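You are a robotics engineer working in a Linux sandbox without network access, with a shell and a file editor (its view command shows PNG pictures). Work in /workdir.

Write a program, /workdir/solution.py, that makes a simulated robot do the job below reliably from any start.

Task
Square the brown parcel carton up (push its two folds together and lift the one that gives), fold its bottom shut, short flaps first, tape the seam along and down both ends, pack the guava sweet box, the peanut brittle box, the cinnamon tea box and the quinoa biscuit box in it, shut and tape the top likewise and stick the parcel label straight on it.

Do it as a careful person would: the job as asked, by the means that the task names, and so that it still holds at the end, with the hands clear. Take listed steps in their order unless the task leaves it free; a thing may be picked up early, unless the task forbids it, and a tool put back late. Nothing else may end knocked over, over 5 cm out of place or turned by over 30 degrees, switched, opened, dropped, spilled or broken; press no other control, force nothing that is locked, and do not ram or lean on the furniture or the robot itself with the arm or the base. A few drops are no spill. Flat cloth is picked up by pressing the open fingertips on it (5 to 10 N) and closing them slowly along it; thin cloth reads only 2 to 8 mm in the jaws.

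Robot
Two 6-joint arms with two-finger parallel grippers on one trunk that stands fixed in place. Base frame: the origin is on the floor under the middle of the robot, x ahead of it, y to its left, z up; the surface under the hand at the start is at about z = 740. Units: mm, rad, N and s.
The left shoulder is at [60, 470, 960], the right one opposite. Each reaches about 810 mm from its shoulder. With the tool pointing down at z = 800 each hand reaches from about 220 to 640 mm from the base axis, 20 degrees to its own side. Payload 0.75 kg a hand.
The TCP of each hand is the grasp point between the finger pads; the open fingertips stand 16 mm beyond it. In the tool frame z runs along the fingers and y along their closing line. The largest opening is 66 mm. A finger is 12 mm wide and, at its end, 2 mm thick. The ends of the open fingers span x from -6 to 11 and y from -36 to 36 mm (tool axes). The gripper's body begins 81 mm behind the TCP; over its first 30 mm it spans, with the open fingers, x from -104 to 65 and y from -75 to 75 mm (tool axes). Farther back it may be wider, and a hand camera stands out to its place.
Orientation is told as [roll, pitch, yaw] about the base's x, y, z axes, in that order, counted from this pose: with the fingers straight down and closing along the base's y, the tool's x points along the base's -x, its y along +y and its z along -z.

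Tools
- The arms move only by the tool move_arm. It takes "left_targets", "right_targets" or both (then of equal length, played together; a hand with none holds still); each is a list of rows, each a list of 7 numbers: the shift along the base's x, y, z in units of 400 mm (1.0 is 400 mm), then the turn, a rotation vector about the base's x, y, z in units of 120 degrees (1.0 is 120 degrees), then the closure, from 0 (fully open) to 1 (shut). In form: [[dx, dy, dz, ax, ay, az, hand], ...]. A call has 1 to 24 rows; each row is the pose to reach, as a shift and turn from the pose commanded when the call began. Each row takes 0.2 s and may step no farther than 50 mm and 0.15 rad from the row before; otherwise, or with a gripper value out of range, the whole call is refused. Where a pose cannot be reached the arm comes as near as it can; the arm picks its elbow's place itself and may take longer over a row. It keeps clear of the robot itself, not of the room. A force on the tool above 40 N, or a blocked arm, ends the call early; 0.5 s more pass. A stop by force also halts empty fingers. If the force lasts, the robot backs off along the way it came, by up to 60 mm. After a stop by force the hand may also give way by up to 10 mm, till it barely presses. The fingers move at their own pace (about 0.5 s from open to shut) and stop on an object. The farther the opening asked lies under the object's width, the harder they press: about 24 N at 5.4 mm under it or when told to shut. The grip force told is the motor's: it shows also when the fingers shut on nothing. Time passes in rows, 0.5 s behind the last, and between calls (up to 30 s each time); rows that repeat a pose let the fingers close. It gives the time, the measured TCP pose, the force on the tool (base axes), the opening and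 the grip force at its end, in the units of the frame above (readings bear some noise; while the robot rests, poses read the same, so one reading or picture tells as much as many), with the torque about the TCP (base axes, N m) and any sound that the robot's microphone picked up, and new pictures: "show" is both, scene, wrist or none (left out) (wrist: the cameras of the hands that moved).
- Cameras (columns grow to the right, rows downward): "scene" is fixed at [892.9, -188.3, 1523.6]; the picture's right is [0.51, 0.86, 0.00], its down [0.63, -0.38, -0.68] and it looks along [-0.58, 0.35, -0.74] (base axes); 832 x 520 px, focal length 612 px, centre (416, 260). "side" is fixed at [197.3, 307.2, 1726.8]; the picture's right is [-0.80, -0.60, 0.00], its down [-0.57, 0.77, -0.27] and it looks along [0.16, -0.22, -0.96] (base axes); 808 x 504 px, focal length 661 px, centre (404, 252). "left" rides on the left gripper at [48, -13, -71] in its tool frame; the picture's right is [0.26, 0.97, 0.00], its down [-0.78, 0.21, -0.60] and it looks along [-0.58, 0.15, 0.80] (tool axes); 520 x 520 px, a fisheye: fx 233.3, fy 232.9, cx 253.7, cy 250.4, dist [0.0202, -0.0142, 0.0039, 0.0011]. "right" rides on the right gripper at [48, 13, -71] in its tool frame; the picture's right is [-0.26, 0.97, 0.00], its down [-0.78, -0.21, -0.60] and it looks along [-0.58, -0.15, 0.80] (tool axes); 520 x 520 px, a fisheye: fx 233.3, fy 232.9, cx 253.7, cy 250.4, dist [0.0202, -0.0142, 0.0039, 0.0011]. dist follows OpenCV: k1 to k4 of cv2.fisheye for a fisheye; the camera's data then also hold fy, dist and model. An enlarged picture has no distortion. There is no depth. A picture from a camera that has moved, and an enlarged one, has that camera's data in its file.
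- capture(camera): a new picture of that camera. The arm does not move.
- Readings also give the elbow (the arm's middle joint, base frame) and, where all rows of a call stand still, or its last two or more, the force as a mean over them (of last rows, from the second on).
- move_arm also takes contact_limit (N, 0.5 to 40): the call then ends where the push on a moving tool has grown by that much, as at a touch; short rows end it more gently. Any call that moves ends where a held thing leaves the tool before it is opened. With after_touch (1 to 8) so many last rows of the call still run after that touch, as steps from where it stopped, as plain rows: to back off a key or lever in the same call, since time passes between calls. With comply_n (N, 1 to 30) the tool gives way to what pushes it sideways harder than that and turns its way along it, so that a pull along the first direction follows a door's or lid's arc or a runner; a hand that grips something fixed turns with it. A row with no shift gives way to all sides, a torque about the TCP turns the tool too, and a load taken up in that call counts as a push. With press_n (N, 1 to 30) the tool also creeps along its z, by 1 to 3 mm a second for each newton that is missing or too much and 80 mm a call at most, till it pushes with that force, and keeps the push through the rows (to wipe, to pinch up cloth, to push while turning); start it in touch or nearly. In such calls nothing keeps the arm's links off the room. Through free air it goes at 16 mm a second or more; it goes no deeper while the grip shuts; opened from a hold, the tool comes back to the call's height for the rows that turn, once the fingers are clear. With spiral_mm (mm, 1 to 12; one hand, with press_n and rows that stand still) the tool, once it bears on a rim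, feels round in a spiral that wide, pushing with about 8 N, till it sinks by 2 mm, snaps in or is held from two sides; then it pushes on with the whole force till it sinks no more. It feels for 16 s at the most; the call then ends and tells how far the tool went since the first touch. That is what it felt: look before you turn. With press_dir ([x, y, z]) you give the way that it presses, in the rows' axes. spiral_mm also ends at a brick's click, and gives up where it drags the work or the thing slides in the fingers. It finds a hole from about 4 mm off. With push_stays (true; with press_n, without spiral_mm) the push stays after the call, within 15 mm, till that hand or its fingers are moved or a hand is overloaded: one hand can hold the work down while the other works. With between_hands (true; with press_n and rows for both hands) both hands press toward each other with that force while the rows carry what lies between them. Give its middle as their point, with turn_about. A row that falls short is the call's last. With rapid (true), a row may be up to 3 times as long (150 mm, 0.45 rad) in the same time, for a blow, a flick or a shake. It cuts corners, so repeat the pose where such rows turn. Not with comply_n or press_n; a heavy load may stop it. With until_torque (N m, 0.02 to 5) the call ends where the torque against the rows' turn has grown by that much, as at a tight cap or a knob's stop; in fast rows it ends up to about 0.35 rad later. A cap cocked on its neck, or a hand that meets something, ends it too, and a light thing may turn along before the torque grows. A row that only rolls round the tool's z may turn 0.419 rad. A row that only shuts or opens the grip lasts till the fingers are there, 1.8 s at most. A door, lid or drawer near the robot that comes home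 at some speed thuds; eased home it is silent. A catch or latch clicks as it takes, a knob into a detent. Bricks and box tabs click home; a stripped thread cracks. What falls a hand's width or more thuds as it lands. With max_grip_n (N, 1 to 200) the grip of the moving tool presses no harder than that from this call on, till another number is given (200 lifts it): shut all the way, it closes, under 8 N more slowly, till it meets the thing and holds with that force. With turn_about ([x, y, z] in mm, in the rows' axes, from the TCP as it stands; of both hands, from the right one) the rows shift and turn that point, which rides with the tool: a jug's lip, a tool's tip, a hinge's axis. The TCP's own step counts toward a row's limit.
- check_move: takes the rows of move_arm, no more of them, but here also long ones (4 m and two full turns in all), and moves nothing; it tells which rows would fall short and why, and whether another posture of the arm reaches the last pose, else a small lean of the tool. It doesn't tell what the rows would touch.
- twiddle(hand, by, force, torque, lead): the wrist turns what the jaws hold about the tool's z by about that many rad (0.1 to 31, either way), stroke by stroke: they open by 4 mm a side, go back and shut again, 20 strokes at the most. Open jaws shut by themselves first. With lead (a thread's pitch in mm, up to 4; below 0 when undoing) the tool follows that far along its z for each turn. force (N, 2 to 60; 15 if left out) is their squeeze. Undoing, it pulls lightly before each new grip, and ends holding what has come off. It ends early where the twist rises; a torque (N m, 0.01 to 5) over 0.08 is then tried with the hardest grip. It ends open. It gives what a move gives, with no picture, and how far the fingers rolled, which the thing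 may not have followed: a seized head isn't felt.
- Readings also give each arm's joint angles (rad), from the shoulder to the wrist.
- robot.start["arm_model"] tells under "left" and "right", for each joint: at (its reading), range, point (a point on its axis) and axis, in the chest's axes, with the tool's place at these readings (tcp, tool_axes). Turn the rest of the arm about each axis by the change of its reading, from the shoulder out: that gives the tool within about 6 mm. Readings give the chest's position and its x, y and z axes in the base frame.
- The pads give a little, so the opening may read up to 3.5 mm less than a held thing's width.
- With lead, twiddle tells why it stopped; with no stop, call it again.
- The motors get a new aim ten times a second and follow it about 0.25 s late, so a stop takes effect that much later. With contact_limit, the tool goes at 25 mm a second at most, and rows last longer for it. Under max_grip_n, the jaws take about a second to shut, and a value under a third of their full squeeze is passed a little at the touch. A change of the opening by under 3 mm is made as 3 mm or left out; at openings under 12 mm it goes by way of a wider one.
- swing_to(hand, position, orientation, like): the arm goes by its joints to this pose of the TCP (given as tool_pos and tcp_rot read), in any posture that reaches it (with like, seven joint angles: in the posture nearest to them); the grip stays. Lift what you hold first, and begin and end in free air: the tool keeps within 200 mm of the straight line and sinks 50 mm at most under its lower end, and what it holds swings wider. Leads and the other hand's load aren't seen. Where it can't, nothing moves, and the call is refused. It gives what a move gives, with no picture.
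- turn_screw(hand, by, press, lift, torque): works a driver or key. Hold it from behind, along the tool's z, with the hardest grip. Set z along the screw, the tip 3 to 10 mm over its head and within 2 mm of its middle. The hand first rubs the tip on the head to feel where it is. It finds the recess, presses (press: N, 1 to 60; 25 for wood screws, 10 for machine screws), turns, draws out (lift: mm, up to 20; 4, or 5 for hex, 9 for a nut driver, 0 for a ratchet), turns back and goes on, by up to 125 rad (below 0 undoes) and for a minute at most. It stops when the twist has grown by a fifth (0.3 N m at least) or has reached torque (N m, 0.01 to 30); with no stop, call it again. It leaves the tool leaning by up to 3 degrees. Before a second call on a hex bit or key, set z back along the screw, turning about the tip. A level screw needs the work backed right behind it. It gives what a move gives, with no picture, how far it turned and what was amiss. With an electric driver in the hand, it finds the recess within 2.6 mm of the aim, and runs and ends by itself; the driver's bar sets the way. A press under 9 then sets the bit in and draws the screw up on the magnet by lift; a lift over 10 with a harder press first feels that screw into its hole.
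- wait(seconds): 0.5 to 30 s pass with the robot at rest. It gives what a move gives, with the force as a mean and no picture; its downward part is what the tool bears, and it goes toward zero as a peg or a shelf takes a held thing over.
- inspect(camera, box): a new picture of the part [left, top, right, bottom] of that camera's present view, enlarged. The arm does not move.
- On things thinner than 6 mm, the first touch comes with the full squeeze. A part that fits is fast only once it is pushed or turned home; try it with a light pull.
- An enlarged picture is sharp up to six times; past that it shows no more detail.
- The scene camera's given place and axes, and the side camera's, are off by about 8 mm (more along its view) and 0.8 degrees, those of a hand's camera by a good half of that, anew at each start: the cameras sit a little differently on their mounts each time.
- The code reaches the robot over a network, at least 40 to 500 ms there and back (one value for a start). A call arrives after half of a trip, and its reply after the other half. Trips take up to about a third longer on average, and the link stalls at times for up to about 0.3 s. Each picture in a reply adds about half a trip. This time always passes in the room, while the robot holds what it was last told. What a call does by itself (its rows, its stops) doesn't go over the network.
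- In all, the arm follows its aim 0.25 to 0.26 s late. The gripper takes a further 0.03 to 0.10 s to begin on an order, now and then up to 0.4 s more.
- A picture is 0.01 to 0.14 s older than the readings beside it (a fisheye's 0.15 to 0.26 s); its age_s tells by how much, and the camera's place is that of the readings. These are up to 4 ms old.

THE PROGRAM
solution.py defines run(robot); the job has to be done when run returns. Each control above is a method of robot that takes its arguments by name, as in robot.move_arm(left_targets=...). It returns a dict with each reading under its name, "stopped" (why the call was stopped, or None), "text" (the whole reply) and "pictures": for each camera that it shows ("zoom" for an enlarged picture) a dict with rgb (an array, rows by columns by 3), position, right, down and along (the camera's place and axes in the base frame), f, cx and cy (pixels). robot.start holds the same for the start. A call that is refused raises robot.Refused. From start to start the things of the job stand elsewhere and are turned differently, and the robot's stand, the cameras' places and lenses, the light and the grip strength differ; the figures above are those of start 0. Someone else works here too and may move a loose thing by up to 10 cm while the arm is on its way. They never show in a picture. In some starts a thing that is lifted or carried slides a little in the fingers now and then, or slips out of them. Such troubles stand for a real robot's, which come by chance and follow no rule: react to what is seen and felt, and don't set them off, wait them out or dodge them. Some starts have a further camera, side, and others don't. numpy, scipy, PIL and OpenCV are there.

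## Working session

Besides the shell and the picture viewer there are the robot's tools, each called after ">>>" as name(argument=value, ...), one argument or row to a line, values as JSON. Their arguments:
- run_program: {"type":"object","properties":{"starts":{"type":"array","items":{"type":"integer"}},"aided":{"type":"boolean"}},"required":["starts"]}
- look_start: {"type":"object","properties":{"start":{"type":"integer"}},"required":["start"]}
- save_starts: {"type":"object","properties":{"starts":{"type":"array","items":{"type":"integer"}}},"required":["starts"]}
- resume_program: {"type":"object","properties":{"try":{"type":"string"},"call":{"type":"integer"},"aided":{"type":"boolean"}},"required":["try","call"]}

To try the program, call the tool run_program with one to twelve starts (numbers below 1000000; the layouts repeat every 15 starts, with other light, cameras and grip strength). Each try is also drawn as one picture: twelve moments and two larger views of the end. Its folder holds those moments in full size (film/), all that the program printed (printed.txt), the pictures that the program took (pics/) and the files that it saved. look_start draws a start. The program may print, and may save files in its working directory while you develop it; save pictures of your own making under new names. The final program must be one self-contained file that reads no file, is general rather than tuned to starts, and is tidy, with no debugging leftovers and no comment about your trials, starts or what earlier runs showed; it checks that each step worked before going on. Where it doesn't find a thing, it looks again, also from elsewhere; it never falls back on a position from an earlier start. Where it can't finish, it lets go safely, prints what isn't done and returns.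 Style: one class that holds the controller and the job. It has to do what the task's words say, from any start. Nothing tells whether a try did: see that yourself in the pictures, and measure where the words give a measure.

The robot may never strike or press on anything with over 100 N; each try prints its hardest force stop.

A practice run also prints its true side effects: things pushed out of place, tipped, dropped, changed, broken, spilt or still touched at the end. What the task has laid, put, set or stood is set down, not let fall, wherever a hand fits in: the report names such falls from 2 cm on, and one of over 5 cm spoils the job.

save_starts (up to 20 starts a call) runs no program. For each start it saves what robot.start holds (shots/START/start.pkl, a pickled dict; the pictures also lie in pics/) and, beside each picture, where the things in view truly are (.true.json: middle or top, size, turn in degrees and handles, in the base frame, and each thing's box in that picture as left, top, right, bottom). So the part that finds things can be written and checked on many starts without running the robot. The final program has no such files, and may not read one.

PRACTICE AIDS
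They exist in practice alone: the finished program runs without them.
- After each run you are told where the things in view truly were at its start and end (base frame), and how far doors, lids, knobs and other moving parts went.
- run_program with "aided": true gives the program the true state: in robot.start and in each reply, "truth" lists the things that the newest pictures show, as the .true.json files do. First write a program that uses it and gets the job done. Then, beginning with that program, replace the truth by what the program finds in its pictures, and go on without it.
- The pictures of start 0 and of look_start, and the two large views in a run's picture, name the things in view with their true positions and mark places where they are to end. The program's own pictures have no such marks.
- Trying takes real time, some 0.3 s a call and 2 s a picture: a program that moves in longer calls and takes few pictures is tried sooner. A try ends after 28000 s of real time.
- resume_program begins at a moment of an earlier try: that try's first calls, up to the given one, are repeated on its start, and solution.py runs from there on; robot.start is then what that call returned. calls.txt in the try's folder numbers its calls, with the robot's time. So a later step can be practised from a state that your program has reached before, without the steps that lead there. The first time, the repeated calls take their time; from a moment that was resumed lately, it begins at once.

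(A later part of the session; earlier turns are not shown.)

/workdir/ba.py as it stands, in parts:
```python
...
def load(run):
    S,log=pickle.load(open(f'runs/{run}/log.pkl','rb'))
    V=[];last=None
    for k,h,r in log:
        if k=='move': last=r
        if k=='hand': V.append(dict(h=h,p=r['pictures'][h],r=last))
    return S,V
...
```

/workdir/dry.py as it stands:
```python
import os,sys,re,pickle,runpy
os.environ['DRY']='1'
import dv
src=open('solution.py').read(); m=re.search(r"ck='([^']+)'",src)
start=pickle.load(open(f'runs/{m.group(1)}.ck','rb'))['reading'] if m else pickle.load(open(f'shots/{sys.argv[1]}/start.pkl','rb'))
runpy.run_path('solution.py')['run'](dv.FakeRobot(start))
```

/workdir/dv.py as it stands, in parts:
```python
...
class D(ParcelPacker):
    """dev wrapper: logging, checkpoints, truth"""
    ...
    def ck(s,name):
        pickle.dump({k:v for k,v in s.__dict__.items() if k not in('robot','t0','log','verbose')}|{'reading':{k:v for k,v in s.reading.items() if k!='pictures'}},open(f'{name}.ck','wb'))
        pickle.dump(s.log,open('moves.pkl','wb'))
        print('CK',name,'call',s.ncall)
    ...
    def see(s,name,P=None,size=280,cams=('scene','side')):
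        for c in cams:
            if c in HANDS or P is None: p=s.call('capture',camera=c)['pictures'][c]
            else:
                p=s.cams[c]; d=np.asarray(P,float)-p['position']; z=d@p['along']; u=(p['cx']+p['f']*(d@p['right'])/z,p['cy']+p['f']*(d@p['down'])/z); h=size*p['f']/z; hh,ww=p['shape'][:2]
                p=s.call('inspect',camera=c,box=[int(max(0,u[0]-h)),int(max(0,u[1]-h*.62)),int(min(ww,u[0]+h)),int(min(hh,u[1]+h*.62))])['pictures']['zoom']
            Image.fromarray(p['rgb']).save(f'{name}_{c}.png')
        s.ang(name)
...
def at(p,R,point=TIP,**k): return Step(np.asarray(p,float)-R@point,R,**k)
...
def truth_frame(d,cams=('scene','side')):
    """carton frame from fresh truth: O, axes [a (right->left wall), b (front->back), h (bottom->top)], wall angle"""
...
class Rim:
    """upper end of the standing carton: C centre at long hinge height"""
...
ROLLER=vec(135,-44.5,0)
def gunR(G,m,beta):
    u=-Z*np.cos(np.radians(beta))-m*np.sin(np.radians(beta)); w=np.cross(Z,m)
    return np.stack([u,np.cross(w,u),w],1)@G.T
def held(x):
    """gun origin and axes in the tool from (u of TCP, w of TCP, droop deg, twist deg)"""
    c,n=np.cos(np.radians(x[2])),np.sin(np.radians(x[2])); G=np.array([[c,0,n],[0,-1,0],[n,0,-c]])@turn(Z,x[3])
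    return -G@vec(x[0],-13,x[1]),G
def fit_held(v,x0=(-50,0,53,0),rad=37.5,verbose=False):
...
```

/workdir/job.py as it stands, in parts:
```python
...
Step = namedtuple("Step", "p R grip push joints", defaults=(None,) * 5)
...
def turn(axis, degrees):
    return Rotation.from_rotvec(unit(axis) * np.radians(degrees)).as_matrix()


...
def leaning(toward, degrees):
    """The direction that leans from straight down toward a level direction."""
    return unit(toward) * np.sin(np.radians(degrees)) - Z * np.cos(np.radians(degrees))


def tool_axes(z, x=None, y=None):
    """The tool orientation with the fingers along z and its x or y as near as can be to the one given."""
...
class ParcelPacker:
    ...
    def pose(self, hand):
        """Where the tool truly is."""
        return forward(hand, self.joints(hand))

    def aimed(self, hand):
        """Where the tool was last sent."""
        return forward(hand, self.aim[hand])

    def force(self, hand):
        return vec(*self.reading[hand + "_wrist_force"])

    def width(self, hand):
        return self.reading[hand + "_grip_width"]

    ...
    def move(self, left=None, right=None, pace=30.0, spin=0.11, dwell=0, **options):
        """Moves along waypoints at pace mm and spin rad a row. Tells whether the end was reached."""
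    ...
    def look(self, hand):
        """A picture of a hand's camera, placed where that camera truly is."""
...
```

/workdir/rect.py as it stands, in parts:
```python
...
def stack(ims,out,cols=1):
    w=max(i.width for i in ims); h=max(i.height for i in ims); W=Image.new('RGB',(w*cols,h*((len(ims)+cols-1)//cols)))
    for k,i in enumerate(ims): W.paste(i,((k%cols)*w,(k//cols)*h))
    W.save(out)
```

View /workdir/v/a.png

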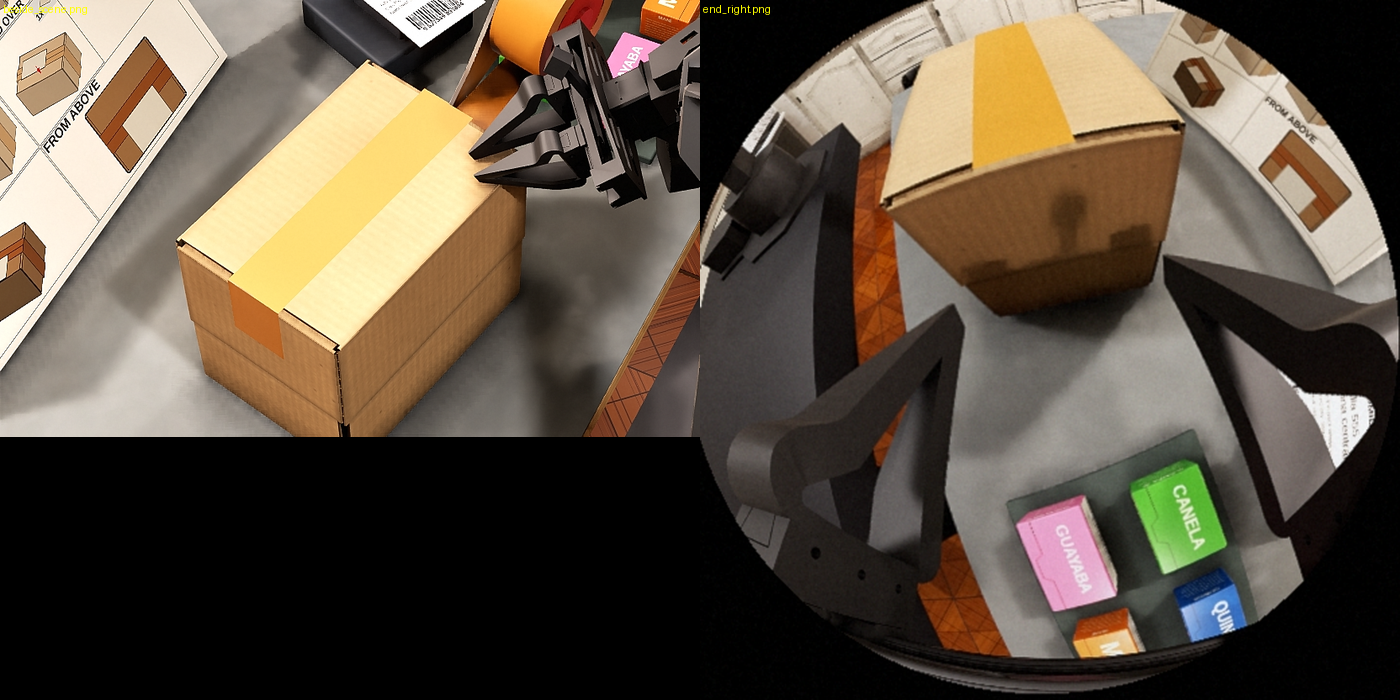

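```bash
cd /workdir; cat >> dv.py <<'EOF'
GUN=np.array([[30+27*i,14+27*j,0,34] for i,j in((1,0),(-1,0),(0,1),(0,-1))]+[[135,-44.5,12,17],[135,-44.5,-12,17],[95,-22,0,30]],float)
EOF
cat > solution.py <<'EOF'
import sys; sys.path.insert(0,'/workdir')
from dv import *
def run(robot):
    d=D(robot,ck='041_start11/end'); O,F,th=truth_frame(d); r=Rim(O,F)
    m=r.a; top=r.C+2*Z; W=3.5*Z; ax=np.stack([r.a,r.b,Z],1)
    x0=fit_held(d.look('left'),(-60,-2,53,0)); print(x0); c,G=held(x0); roller=c+G@ROLLER
    def say(k):
        p,R=d.pose('left'); u=R@G[:,0]; print(k,d.ncall,(p+R@roller-top)@ax,'beta %.0f'%np.degrees(np.arctan2(-u@m,-u[2])),d.width('left'),d.force('left'))
    def g(a,z,b,sk=0,f=None,n=Z): return at(top+a*m+z*Z,turn(m,-sk)@gunR(G,m,b),roller,push=None if f is None else W-f*n)
    d.move([g(-30,40,10,0,0),g(-40,25,10)],pace=15); d.move(g(20,25,10),pace=6,dwell=1); say('air')
    for b,f in ((10,1),(10,2),(10,3),(10,4),(10,6),(45,5),(60,5),(72,5),(84,5)):
        a0=-40 if b<70 else 20
        d.move([g(a0-10,25,b,0,0),g(a0-5,17,b)],pace=12); d.move(g(a0,12,b,0,f),pace=2,dwell=1); n=d.ncall
        d.move(g(a0+70,12,b),pace=6,dwell=1); say(f'b{b} f{f} (down {n})')
        d.move(g(a0+70,30,b,0,0),pace=10)
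    print(fit_held(d.look('left'),x0))
EOF
python3 dry.py | grep -v "^b"
```

```text
   frame [425.4 254.9 866.3] a 77.6 h [   1.2   -2.1 -100. ] wall 89.7 n 12 res 35.4
[-60.  -2.  53.   0.]
air 325 [20. -0. 25.] beta 10 21.8 [-1.9 -0.9 -6. ]
[-60.  -2.  53.   0.]
```

>>> resume_program(
  try="041_start11",
  call=321,
  aided=true,
)

```text
start 11: the program ran to its end; ended at 677 s after 42 calls; force stops 0; side effects: parcel gun is still touched; picture: runs/042_start11/film.png
truly, at the start (base frame, mm): brown parcel carton middle [372.0, 294.0, 742.0], turned -88.0 degrees; guava sweet box middle [328.0, -54.0, 768.0], turned -89.0 degrees; brown parcel carton inside top [328.0, 292.0, 818.0], turned -88.0 degrees; peanut brittle box middle [331.0, -166.0, 766.0], turned -89.0 degrees; cinnamon tea box middle [414.0, -52.0, 769.0], turned -89.0 degrees; quinoa biscuit box middle [417.0, -164.0, 767.0], turned -89.0 degrees; parcel label middle [533.0, -31.0, 815.0], turned -110.0 degrees; brown parcel carton left top flap middle [456.0, 332.0, 748.0], turned to 0.0 degrees (shut 90.0, open 0.0); brown parcel carton left wall middle [371.0, 329.0, 748.0], turned to 2.0 degrees (shut 90.0, open 0.0); brown parcel carton front top flap middle [461.0, 297.0, 742.0], turned to 0.0 degrees (shut 90.0, open 0.0); goods board middle [373.0, -109.0, 744.0], turned -89.0 degrees; brown parcel carton left bottom flap middle [286.0, 326.0, 748.0], turned to 0.0 degrees (shut 90.0, open 0.0); brown parcel carton back bottom flap middle [289.0, 141.0, 751.0], turned to 0.0 degrees (shut 90.0, open 0.0); brown parcel carton front bottom flap middle [283.0, 291.0, 742.0], turned to 0.0 degrees (shut 90.0, open 0.0); brown parcel carton back wall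 middle [378.0, 144.0, 751.0], turned to 178.0 degrees (shut 90.0, open 0.0); brown parcel carton back top flap middle [466.0, 147.0, 751.0], turned to 0.0 degrees (shut 90.0, open 0.0)
truly, at the end (base frame, mm): brown parcel carton middle [349.0, 273.0, 866.0], turned -101.0 degrees; guava sweet box middle [328.0, -54.0, 768.0], turned -89.0 degrees; brown parcel carton inside top [425.0, 258.0, 911.0], turned -101.0 degrees; peanut brittle box middle [331.0, -166.0, 766.0], turned -89.0 degrees; cinnamon tea box middle [414.0, -52.0, 769.0], turned -89.0 degrees; quinoa biscuit box middle [417.0, -164.0, 767.0], turned -89.0 degrees; parcel label middle [533.0, -31.0, 815.0], turned -110.0 degrees; red tape gun middle [466.0, 482.0, 1008.0], turned -102.0 degrees; brown parcel carton right wall middle [403.0, 148.0, 866.0], turned to 89.6 degrees (shut 90.0, open 0.0); brown parcel carton right bottom flap middle [411.0, 186.0, 913.0], turned to 89.8 degrees (shut 90.0, open 0.0); brown parcel carton right top flap middle [403.0, 149.0, 782.0], turned to 1.4 degrees (shut 90.0, open 0.0); brown parcel carton back bottom flap middle [463.0, 250.0, 917.0], turned to 90.1 degrees (shut 90.0, open 0.0); brown parcel carton front bottom flap middle [387.0, 266.0, 917.0], turned to 90.1 degrees (shut 90.0, open 0.0); brown parcel carton left wall middle [446.0, 368.0, 866.0], turned to 89.6 degrees (shut 90.0, open 0.0); brown parcel carton left bottom flap middle [439.0, 330.0, 913.0], turned to 89.8 degrees (shut 90.0, open 0.0); brown parcel carton back wall middle [500.0, 243.0, 866.0], turned to 90.4 degrees (shut 90.0, open 0.0)
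truly, parts that move: brown parcel carton left top flap turns from 90 (shut) to 0 (open) degrees: 0 at the start, 0 to 1.5 on the way, 1.4 at the end; brown parcel carton left wall turns from 90 (shut) to 0 (open) degrees: 2 at the start, 2 to 89.7 on the way, 89.6 at the end; brown parcel carton front top flap turns from 90 (shut) to 0 (open) degrees: 0 at the start, 0 to 1.2 on the way, 1.1 at the end; brown parcel carton left bottom flap turns from 90 (shut) to 0 (open) degrees: 0 at the start, 0 to 89.9 on the way, 89.8 at the end; brown parcel carton back bottom flap turns from 90 (shut) to 0 (open) degrees: 0 at the start, 0 to 90.2 on the way, 90.1 at the end; brown parcel carton front bottom flap turns from 90 (shut) to 0 (open) degrees: 0 at the start, 0 to 90.2 on the way, 90.1 at the end; brown parcel carton back wall turns from 90 (shut) to 0 (open) degrees: 178 at the start, 90.3 to 178 on the way, 90.4 at the end; brown parcel carton back top flap turns from 90 (shut) to 0 (open) degrees: 0 at the start, 0 to 1.2 on the way, 1.2 at the end
   frame [424.4 258.  866.3] a 79.0 h [  -0.    -0.1 -100. ] wall 89.7 n 7 res 1.0
[-62.4  -2.8  54.3   0.3]
air 326 [20.3  0.7 23.7] beta 10 21.8 [ 6.5 -2.9 -0.2]
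b10 f1 (down 328) 329 [30.3  1.5 12.1] beta 10 21.8 [ 6.  -3.3  0.2]
b10 f2 (down 332) 333 [29.7  0.3 12.2] beta 10 21.8 [ 5.5 -2.9  0.9]
  sound 336 heard: rip
b10 f3 (down 336) 337 [29.7 -0.6 12. ] beta 10 21.8 [ 4.2 -3.8  2.5]
  sound 338 heard: snap, rip
  sound 340 heard: snap, rip
  sound 341 heard: rip, rip
b10 f4 (down 340) 341 [28.8 -0.7 12.3] beta 10 21.8 [ 4.  -2.7  1.6]
  sound 344 heard: snap, rip
  sound 345 heard: rip, rip
b10 f6 (down 344) 345 [26.9 -1.1 12.2] beta 10 21.8 [ 3.4 -3.1  4. ]
  sound 347 heard: snap
  sound 348 heard: rip
  sound 349 heard: rip, rip
b45 f5 (down 348) 349 [26.  -3.4 11.8] beta 46 21.8 [-4.5 -1.1 -0.3]
  sound 351 heard: snap
  sound 352 heard: rip
  sound 353 heard: rip, rip
b60 f5 (down 352) 353 [25.6 -3.6 11.5] beta 61 21.8 [-3.2 -2.4 -0.8]
  sound 357 heard: rip, rip
b72 f5 (down 356) 357 [87.3 -3.2 10.6] beta 73 21.8 [-3.6 -3.5  0.1]
  sound 359 heard: snap
  sound 360 heard: rip
  sound 361 heard: rip, rip
b84 f5 (down 360) 361 [87.4 -3.4 11.1] beta 85 21.8 [-3.8 -3.7  1.8]
[-63.5  -3.4  54.3   0.8]
```

```bash
cd /workdir
cat > solution.py <<'EOF'
import sys; sys.path.insert(0,'/workdir')
from dv import *
def run(robot):
    d=D(robot,ck='041_start11/beside'); O,F,th=truth_frame(d); r=Rim(O,F)
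    m=r.a; top=r.C+2*Z; W=3.5*Z; ax=np.stack([r.a,r.b,Z],1)
    x0=fit_held(d.look('left'),(-60,-2,53,0)); print(x0); c,G=held(x0); roller=c+G@ROLLER
    def say(k,look=False):
        p,R=d.pose('left'); u=R@G[:,0]; print(k,d.ncall,(p+R@roller-top)@ax,'beta %.0f'%np.degrees(np.arctan2(-u@m,-u[2])),d.width('left'),d.force('left'),fit_held(d.look('left'),x0) if look else '')
        return (p+R@roller-top)@ax
    def g(a,z,b,sk=0,f=None,n=None): return at(top+a*m+z*Z,turn(m,-sk)@gunR(G,m,b),roller,push=None if f is None else W-f*n)
    a=-126; B=-22
    d.move(g(-134,-58,B),pace=5); 
    for i in range(3):
        d.move(g(a,-58,B,0,4.5,-m),pace=3,dwell=2); a=say('touch',True)[0]
    for z in (-44,-30,-16,-2):
        d.move(g(a,z,B),pace=4,dwell=1); a=say(f'z{z}')[0]
    da=a+126
    for t,b,f in ((60,-15,3.5),(30,-5,3.5),(0,5,4)):
        n=Z*np.cos(np.radians(t))-m*np.sin(np.radians(t)); d.move(g(-110+da*t/90+16*n@m,-2+16*n[2],b,0,f,n),pace=3,dwell=1); say(f'g{t}')
    d.move(g(-90,12,10,0,5,Z),pace=4,dwell=1); say('a90',True)
    d.move(g(-40,12,10),pace=8,dwell=1); say('a40')
    d.move([g(-30,40,10,0,0,Z),g(60,100,20),g(200,100,20)],pace=15); say('off')
    p,R=d.aimed('right'); d.move(right=[Step(p+15*Z,push=0*Z),Step(p+40*Z-40*r.a)],pace=10)
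    d.move(right=at(top-190*m+10*Z,tool_axes(leaning(m,55),x=Z),grip=0,joints=True),dwell=1); d.see('end',top,260,['right']); d.ck('end')
EOF
python3 dry.py | grep -v "^[gz]"
```

```text
   frame [425.4 254.9 866.4] a 77.6 h [   1.3   -2.1 -100. ] wall 89.7 n 12 res 35.4
[-60.  -2.  53.   0.]
touch 310 [-126.   -0.  -58.] beta -22 21.8 [-0.2 -1.7 -1.1] [-60.  -2.  53.   0.]
touch 311 [-126.   -0.  -58.] beta -22 21.8 [-0.2 -1.7 -1.1] [-60.  -2.  53.   0.]
touch 312 [-126.   -0.  -58.] beta -22 21.8 [-0.2 -1.7 -1.1] [-60.  -2.  53.   0.]
a90 320 [-90.   0.  12.] beta 10 21.8 [-0.2 -1.7 -1.1] [-60.  -2.  53.   0.]
a40 321 [-40.  -0.  12.] beta 10 21.8 [-0.2 -1.7 -1.1] 
off 322 [200.  -0. 100.] beta 20 21.8 [-0.2 -1.7 -1.1] 
```

>>> resume_program(
  try="041_start11",
  call=306,
  aided=true,
)

```text
start 11: the program ran to its end; ended at 597 s after 26 calls; force stops 0; side effects: parcel gun is still touched; picture: runs/043_start11/film.png
truly, at the start (base frame, mm): brown parcel carton middle [372.0, 294.0, 742.0], turned -88.0 degrees; guava sweet box middle [328.0, -54.0, 768.0], turned -89.0 degrees; brown parcel carton inside top [328.0, 292.0, 818.0], turned -88.0 degrees; peanut brittle box middle [331.0, -166.0, 766.0], turned -89.0 degrees; cinnamon tea box middle [414.0, -52.0, 769.0], turned -89.0 degrees; quinoa biscuit box middle [417.0, -164.0, 767.0], turned -89.0 degrees; parcel label middle [533.0, -31.0, 815.0], turned -110.0 degrees; brown parcel carton left top flap middle [456.0, 332.0, 748.0], turned to 0.0 degrees (shut 90.0, open 0.0); brown parcel carton left wall middle [371.0, 329.0, 748.0], turned to 2.0 degrees (shut 90.0, open 0.0); brown parcel carton front top flap middle [461.0, 297.0, 742.0], turned to 0.0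 degrees (shut 90.0, open 0.0); goods board middle [373.0, -109.0, 744.0], turned -89.0 degrees; brown parcel carton left bottom flap middle [286.0, 326.0, 748.0], turned to 0.0 degrees (shut 90.0, open 0.0); brown parcel carton back bottom flap middle [289.0, 141.0, 751.0], turned to 0.0 degrees (shut 90.0, open 0.0); brown parcel carton front bottom flap middle [283.0, 291.0, 742.0], turned to 0.0 degrees (shut 90.0, open 0.0); brown parcel carton back wall middle [378.0, 144.0, 751.0], turned to 178.0 degrees (shut 90.0, open 0.0); brown parcel carton back top flap middle [466.0, 147.0, 751.0], turned to 0.0 degrees (shut 90.0, open 0.0)
truly, at the end (base frame, mm): brown parcel carton middle [349.0, 273.0, 866.0], turned -101.0 degrees; guava sweet box middle [328.0, -54.0, 768.0], turned -89.0 degrees; brown parcel carton inside top [425.0, 258.0, 911.0], turned -101.0 degrees; peanut brittle box middle [331.0, -166.0, 766.0], turned -89.0 degrees; cinnamon tea box middle [414.0, -52.0, 769.0], turned -89.0 degrees; quinoa biscuit box middle [417.0, -164.0, 767.0], turned -89.0 degrees; parcel label middle [533.0, -31.0, 815.0], turned -110.0 degrees; red tape gun middle [465.0, 459.0, 1168.0], turned -102.0 degrees; brown parcel carton right wall middle [403.0, 148.0, 866.0], turned to 89.7 degrees (shut 90.0, open 0.0); brown parcel carton right bottom flap middle [411.0, 186.0, 913.0], turned to 89.9 degrees (shut 90.0, open 0.0); brown parcel carton right top flap middle [403.0, 149.0, 782.0], turned to 1.4 degrees (shut 90.0, open 0.0); brown parcel carton back bottom flap middle [463.0, 250.0, 917.0], turned to 90.1 degrees (shut 90.0, open 0.0); brown parcel carton front bottom flap middle [387.0, 266.0, 917.0], turned to 90.2 degrees (shut 90.0, open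 0.0); brown parcel carton back wall middle [500.0, 243.0, 866.0], turned to 90.3 degrees (shut 90.0, open 0.0); goods board middle [373.0, -109.0, 744.0], turned -89.0 degrees; label feeder middle [557.0, -40.0, 777.0], turned -110.0 degrees
truly, parts that move: brown parcel carton left top flap turns from 90 (shut) to 0 (open) degrees: 0 at the start, 0 to 1.5 on the way, 1.5 at the end; brown parcel carton left wall turns from 90 (shut) to 0 (open) degrees: 2 at the start, 2 to 89.7 on the way, 89.7 at the end; brown parcel carton front top flap turns from 90 (shut) to 0 (open) degrees: 0 at the start, 0 to 1.2 on the way, 1.1 at the end; brown parcel carton left bottom flap turns from 90 (shut) to 0 (open) degrees: 0 at the start, 0 to 89.9 on the way, 89.9 at the end; brown parcel carton back bottom flap turns from 90 (shut) to 0 (open) degrees: 0 at the start, 0 to 90.2 on the way, 90.1 at the end; brown parcel carton front bottom flap turns from 90 (shut) to 0 (open) degrees: 0 at the start, 0 to 90.2 on the way, 90.2 at the end; brown parcel carton back wall turns from 90 (shut) to 0 (open) degrees: 178 at the start, 90.3 to 178 on the way, 90.3 at the end; brown parcel carton back top flap turns from 90 (shut) to 0 (open) degrees: 0 at the start, 0 to 1.2 on the way, 1.2 at the end
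   frame [424.5 258.  866.4] a 79.0 h [   0.1   -0.1 -100. ] wall 89.7 n 9 res 1.2
[-61.4  -2.7  53.3  -0.8]
touch 311 [-124.1    0.2  -62.4] beta -22 21.8 [  4.2 -13.7  -2.2] [-61.7  -2.5  53.    0.3]
touch 313 [-123.9    0.1  -62.4] beta -22 21.8 [  4.3 -13.4  -1.6] [-61.7  -2.8  53.5   0.5]
touch 315 [-123.5    0.4  -63.1] beta -22 21.8 [  4.2 -12.5  -2.4] [-61.9  -2.8  53.4   0.6]
z-44 317 [-122.1   -0.7  -49.2] beta -22 21.8 [-0.2 -3.6 -7. ] 
z-30 318 [-122.    -0.6  -34.3] beta -21 21.8 [-0.4 -3.1 -7.5] 
z-16 319 [-121.8   -0.2  -19.8] beta -21 21.8 [-4.5  8.1 -7.6] 
z-2 320 [-121.6   -0.4   -7.2] beta -21 21.8 [-5.2  6.  -8.2] 
g60 321 [-120.8   -1.5    0.7] beta -15 21.8 [  5.6 -12.8   0. ] 
g30 322 [-116.6   -2.8    6. ] beta -5 21.8 [  4.7 -10.5   0.4] 
g0 323 [-113.5   -5.8    7.3] beta 5 21.8 [ 4.6 -6.3  1.3] 
  sound 324 heard: rip
a90 324 [-108.1  -10.     8.2] beta 12 21.8 [ 3.5 -9.7  1.2] [-61.2  -3.4  54.    1.6]
  sound 326 heard: rip
a40 326 [-42.7  -1.6  12.7] beta 10 21.8 [ 4.4 -3.3  3.8] 
  sound 327 heard: snap
off 327 [202.5  -1.   97.9] beta 20 21.8 [-5.1 -1.6 -8.8] 
end: wall 90/90 bottom L90,R90,F90,B90 top L2,R1,F1,B1 c [349.0, 273.0, 866.0] -101.0 90 in [425.0, 258.0, 911.0] -101.0
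CK end call 332
```

```bash
cd /workdir && ls && wc -l src/*.py dv.py solution.py
```

```text
__pycache__
ba.py
build.py
cal.pkl
dev.py
dry.py
dv.py
fitK.py
fitk.py
fitk2.py
fitm.py
getcal.py
job.py
kin.py
lay.py
mont.py
pics
rect.py
runs
shots
solution.py
src
start0
t1.py
t2.py
t3.py
topmap.py
v
  195 src/00_head.py
  285 src/10_control.py
   25 src/20_survey.py
  180 dv.py
   24 solution.py
  709 total
```

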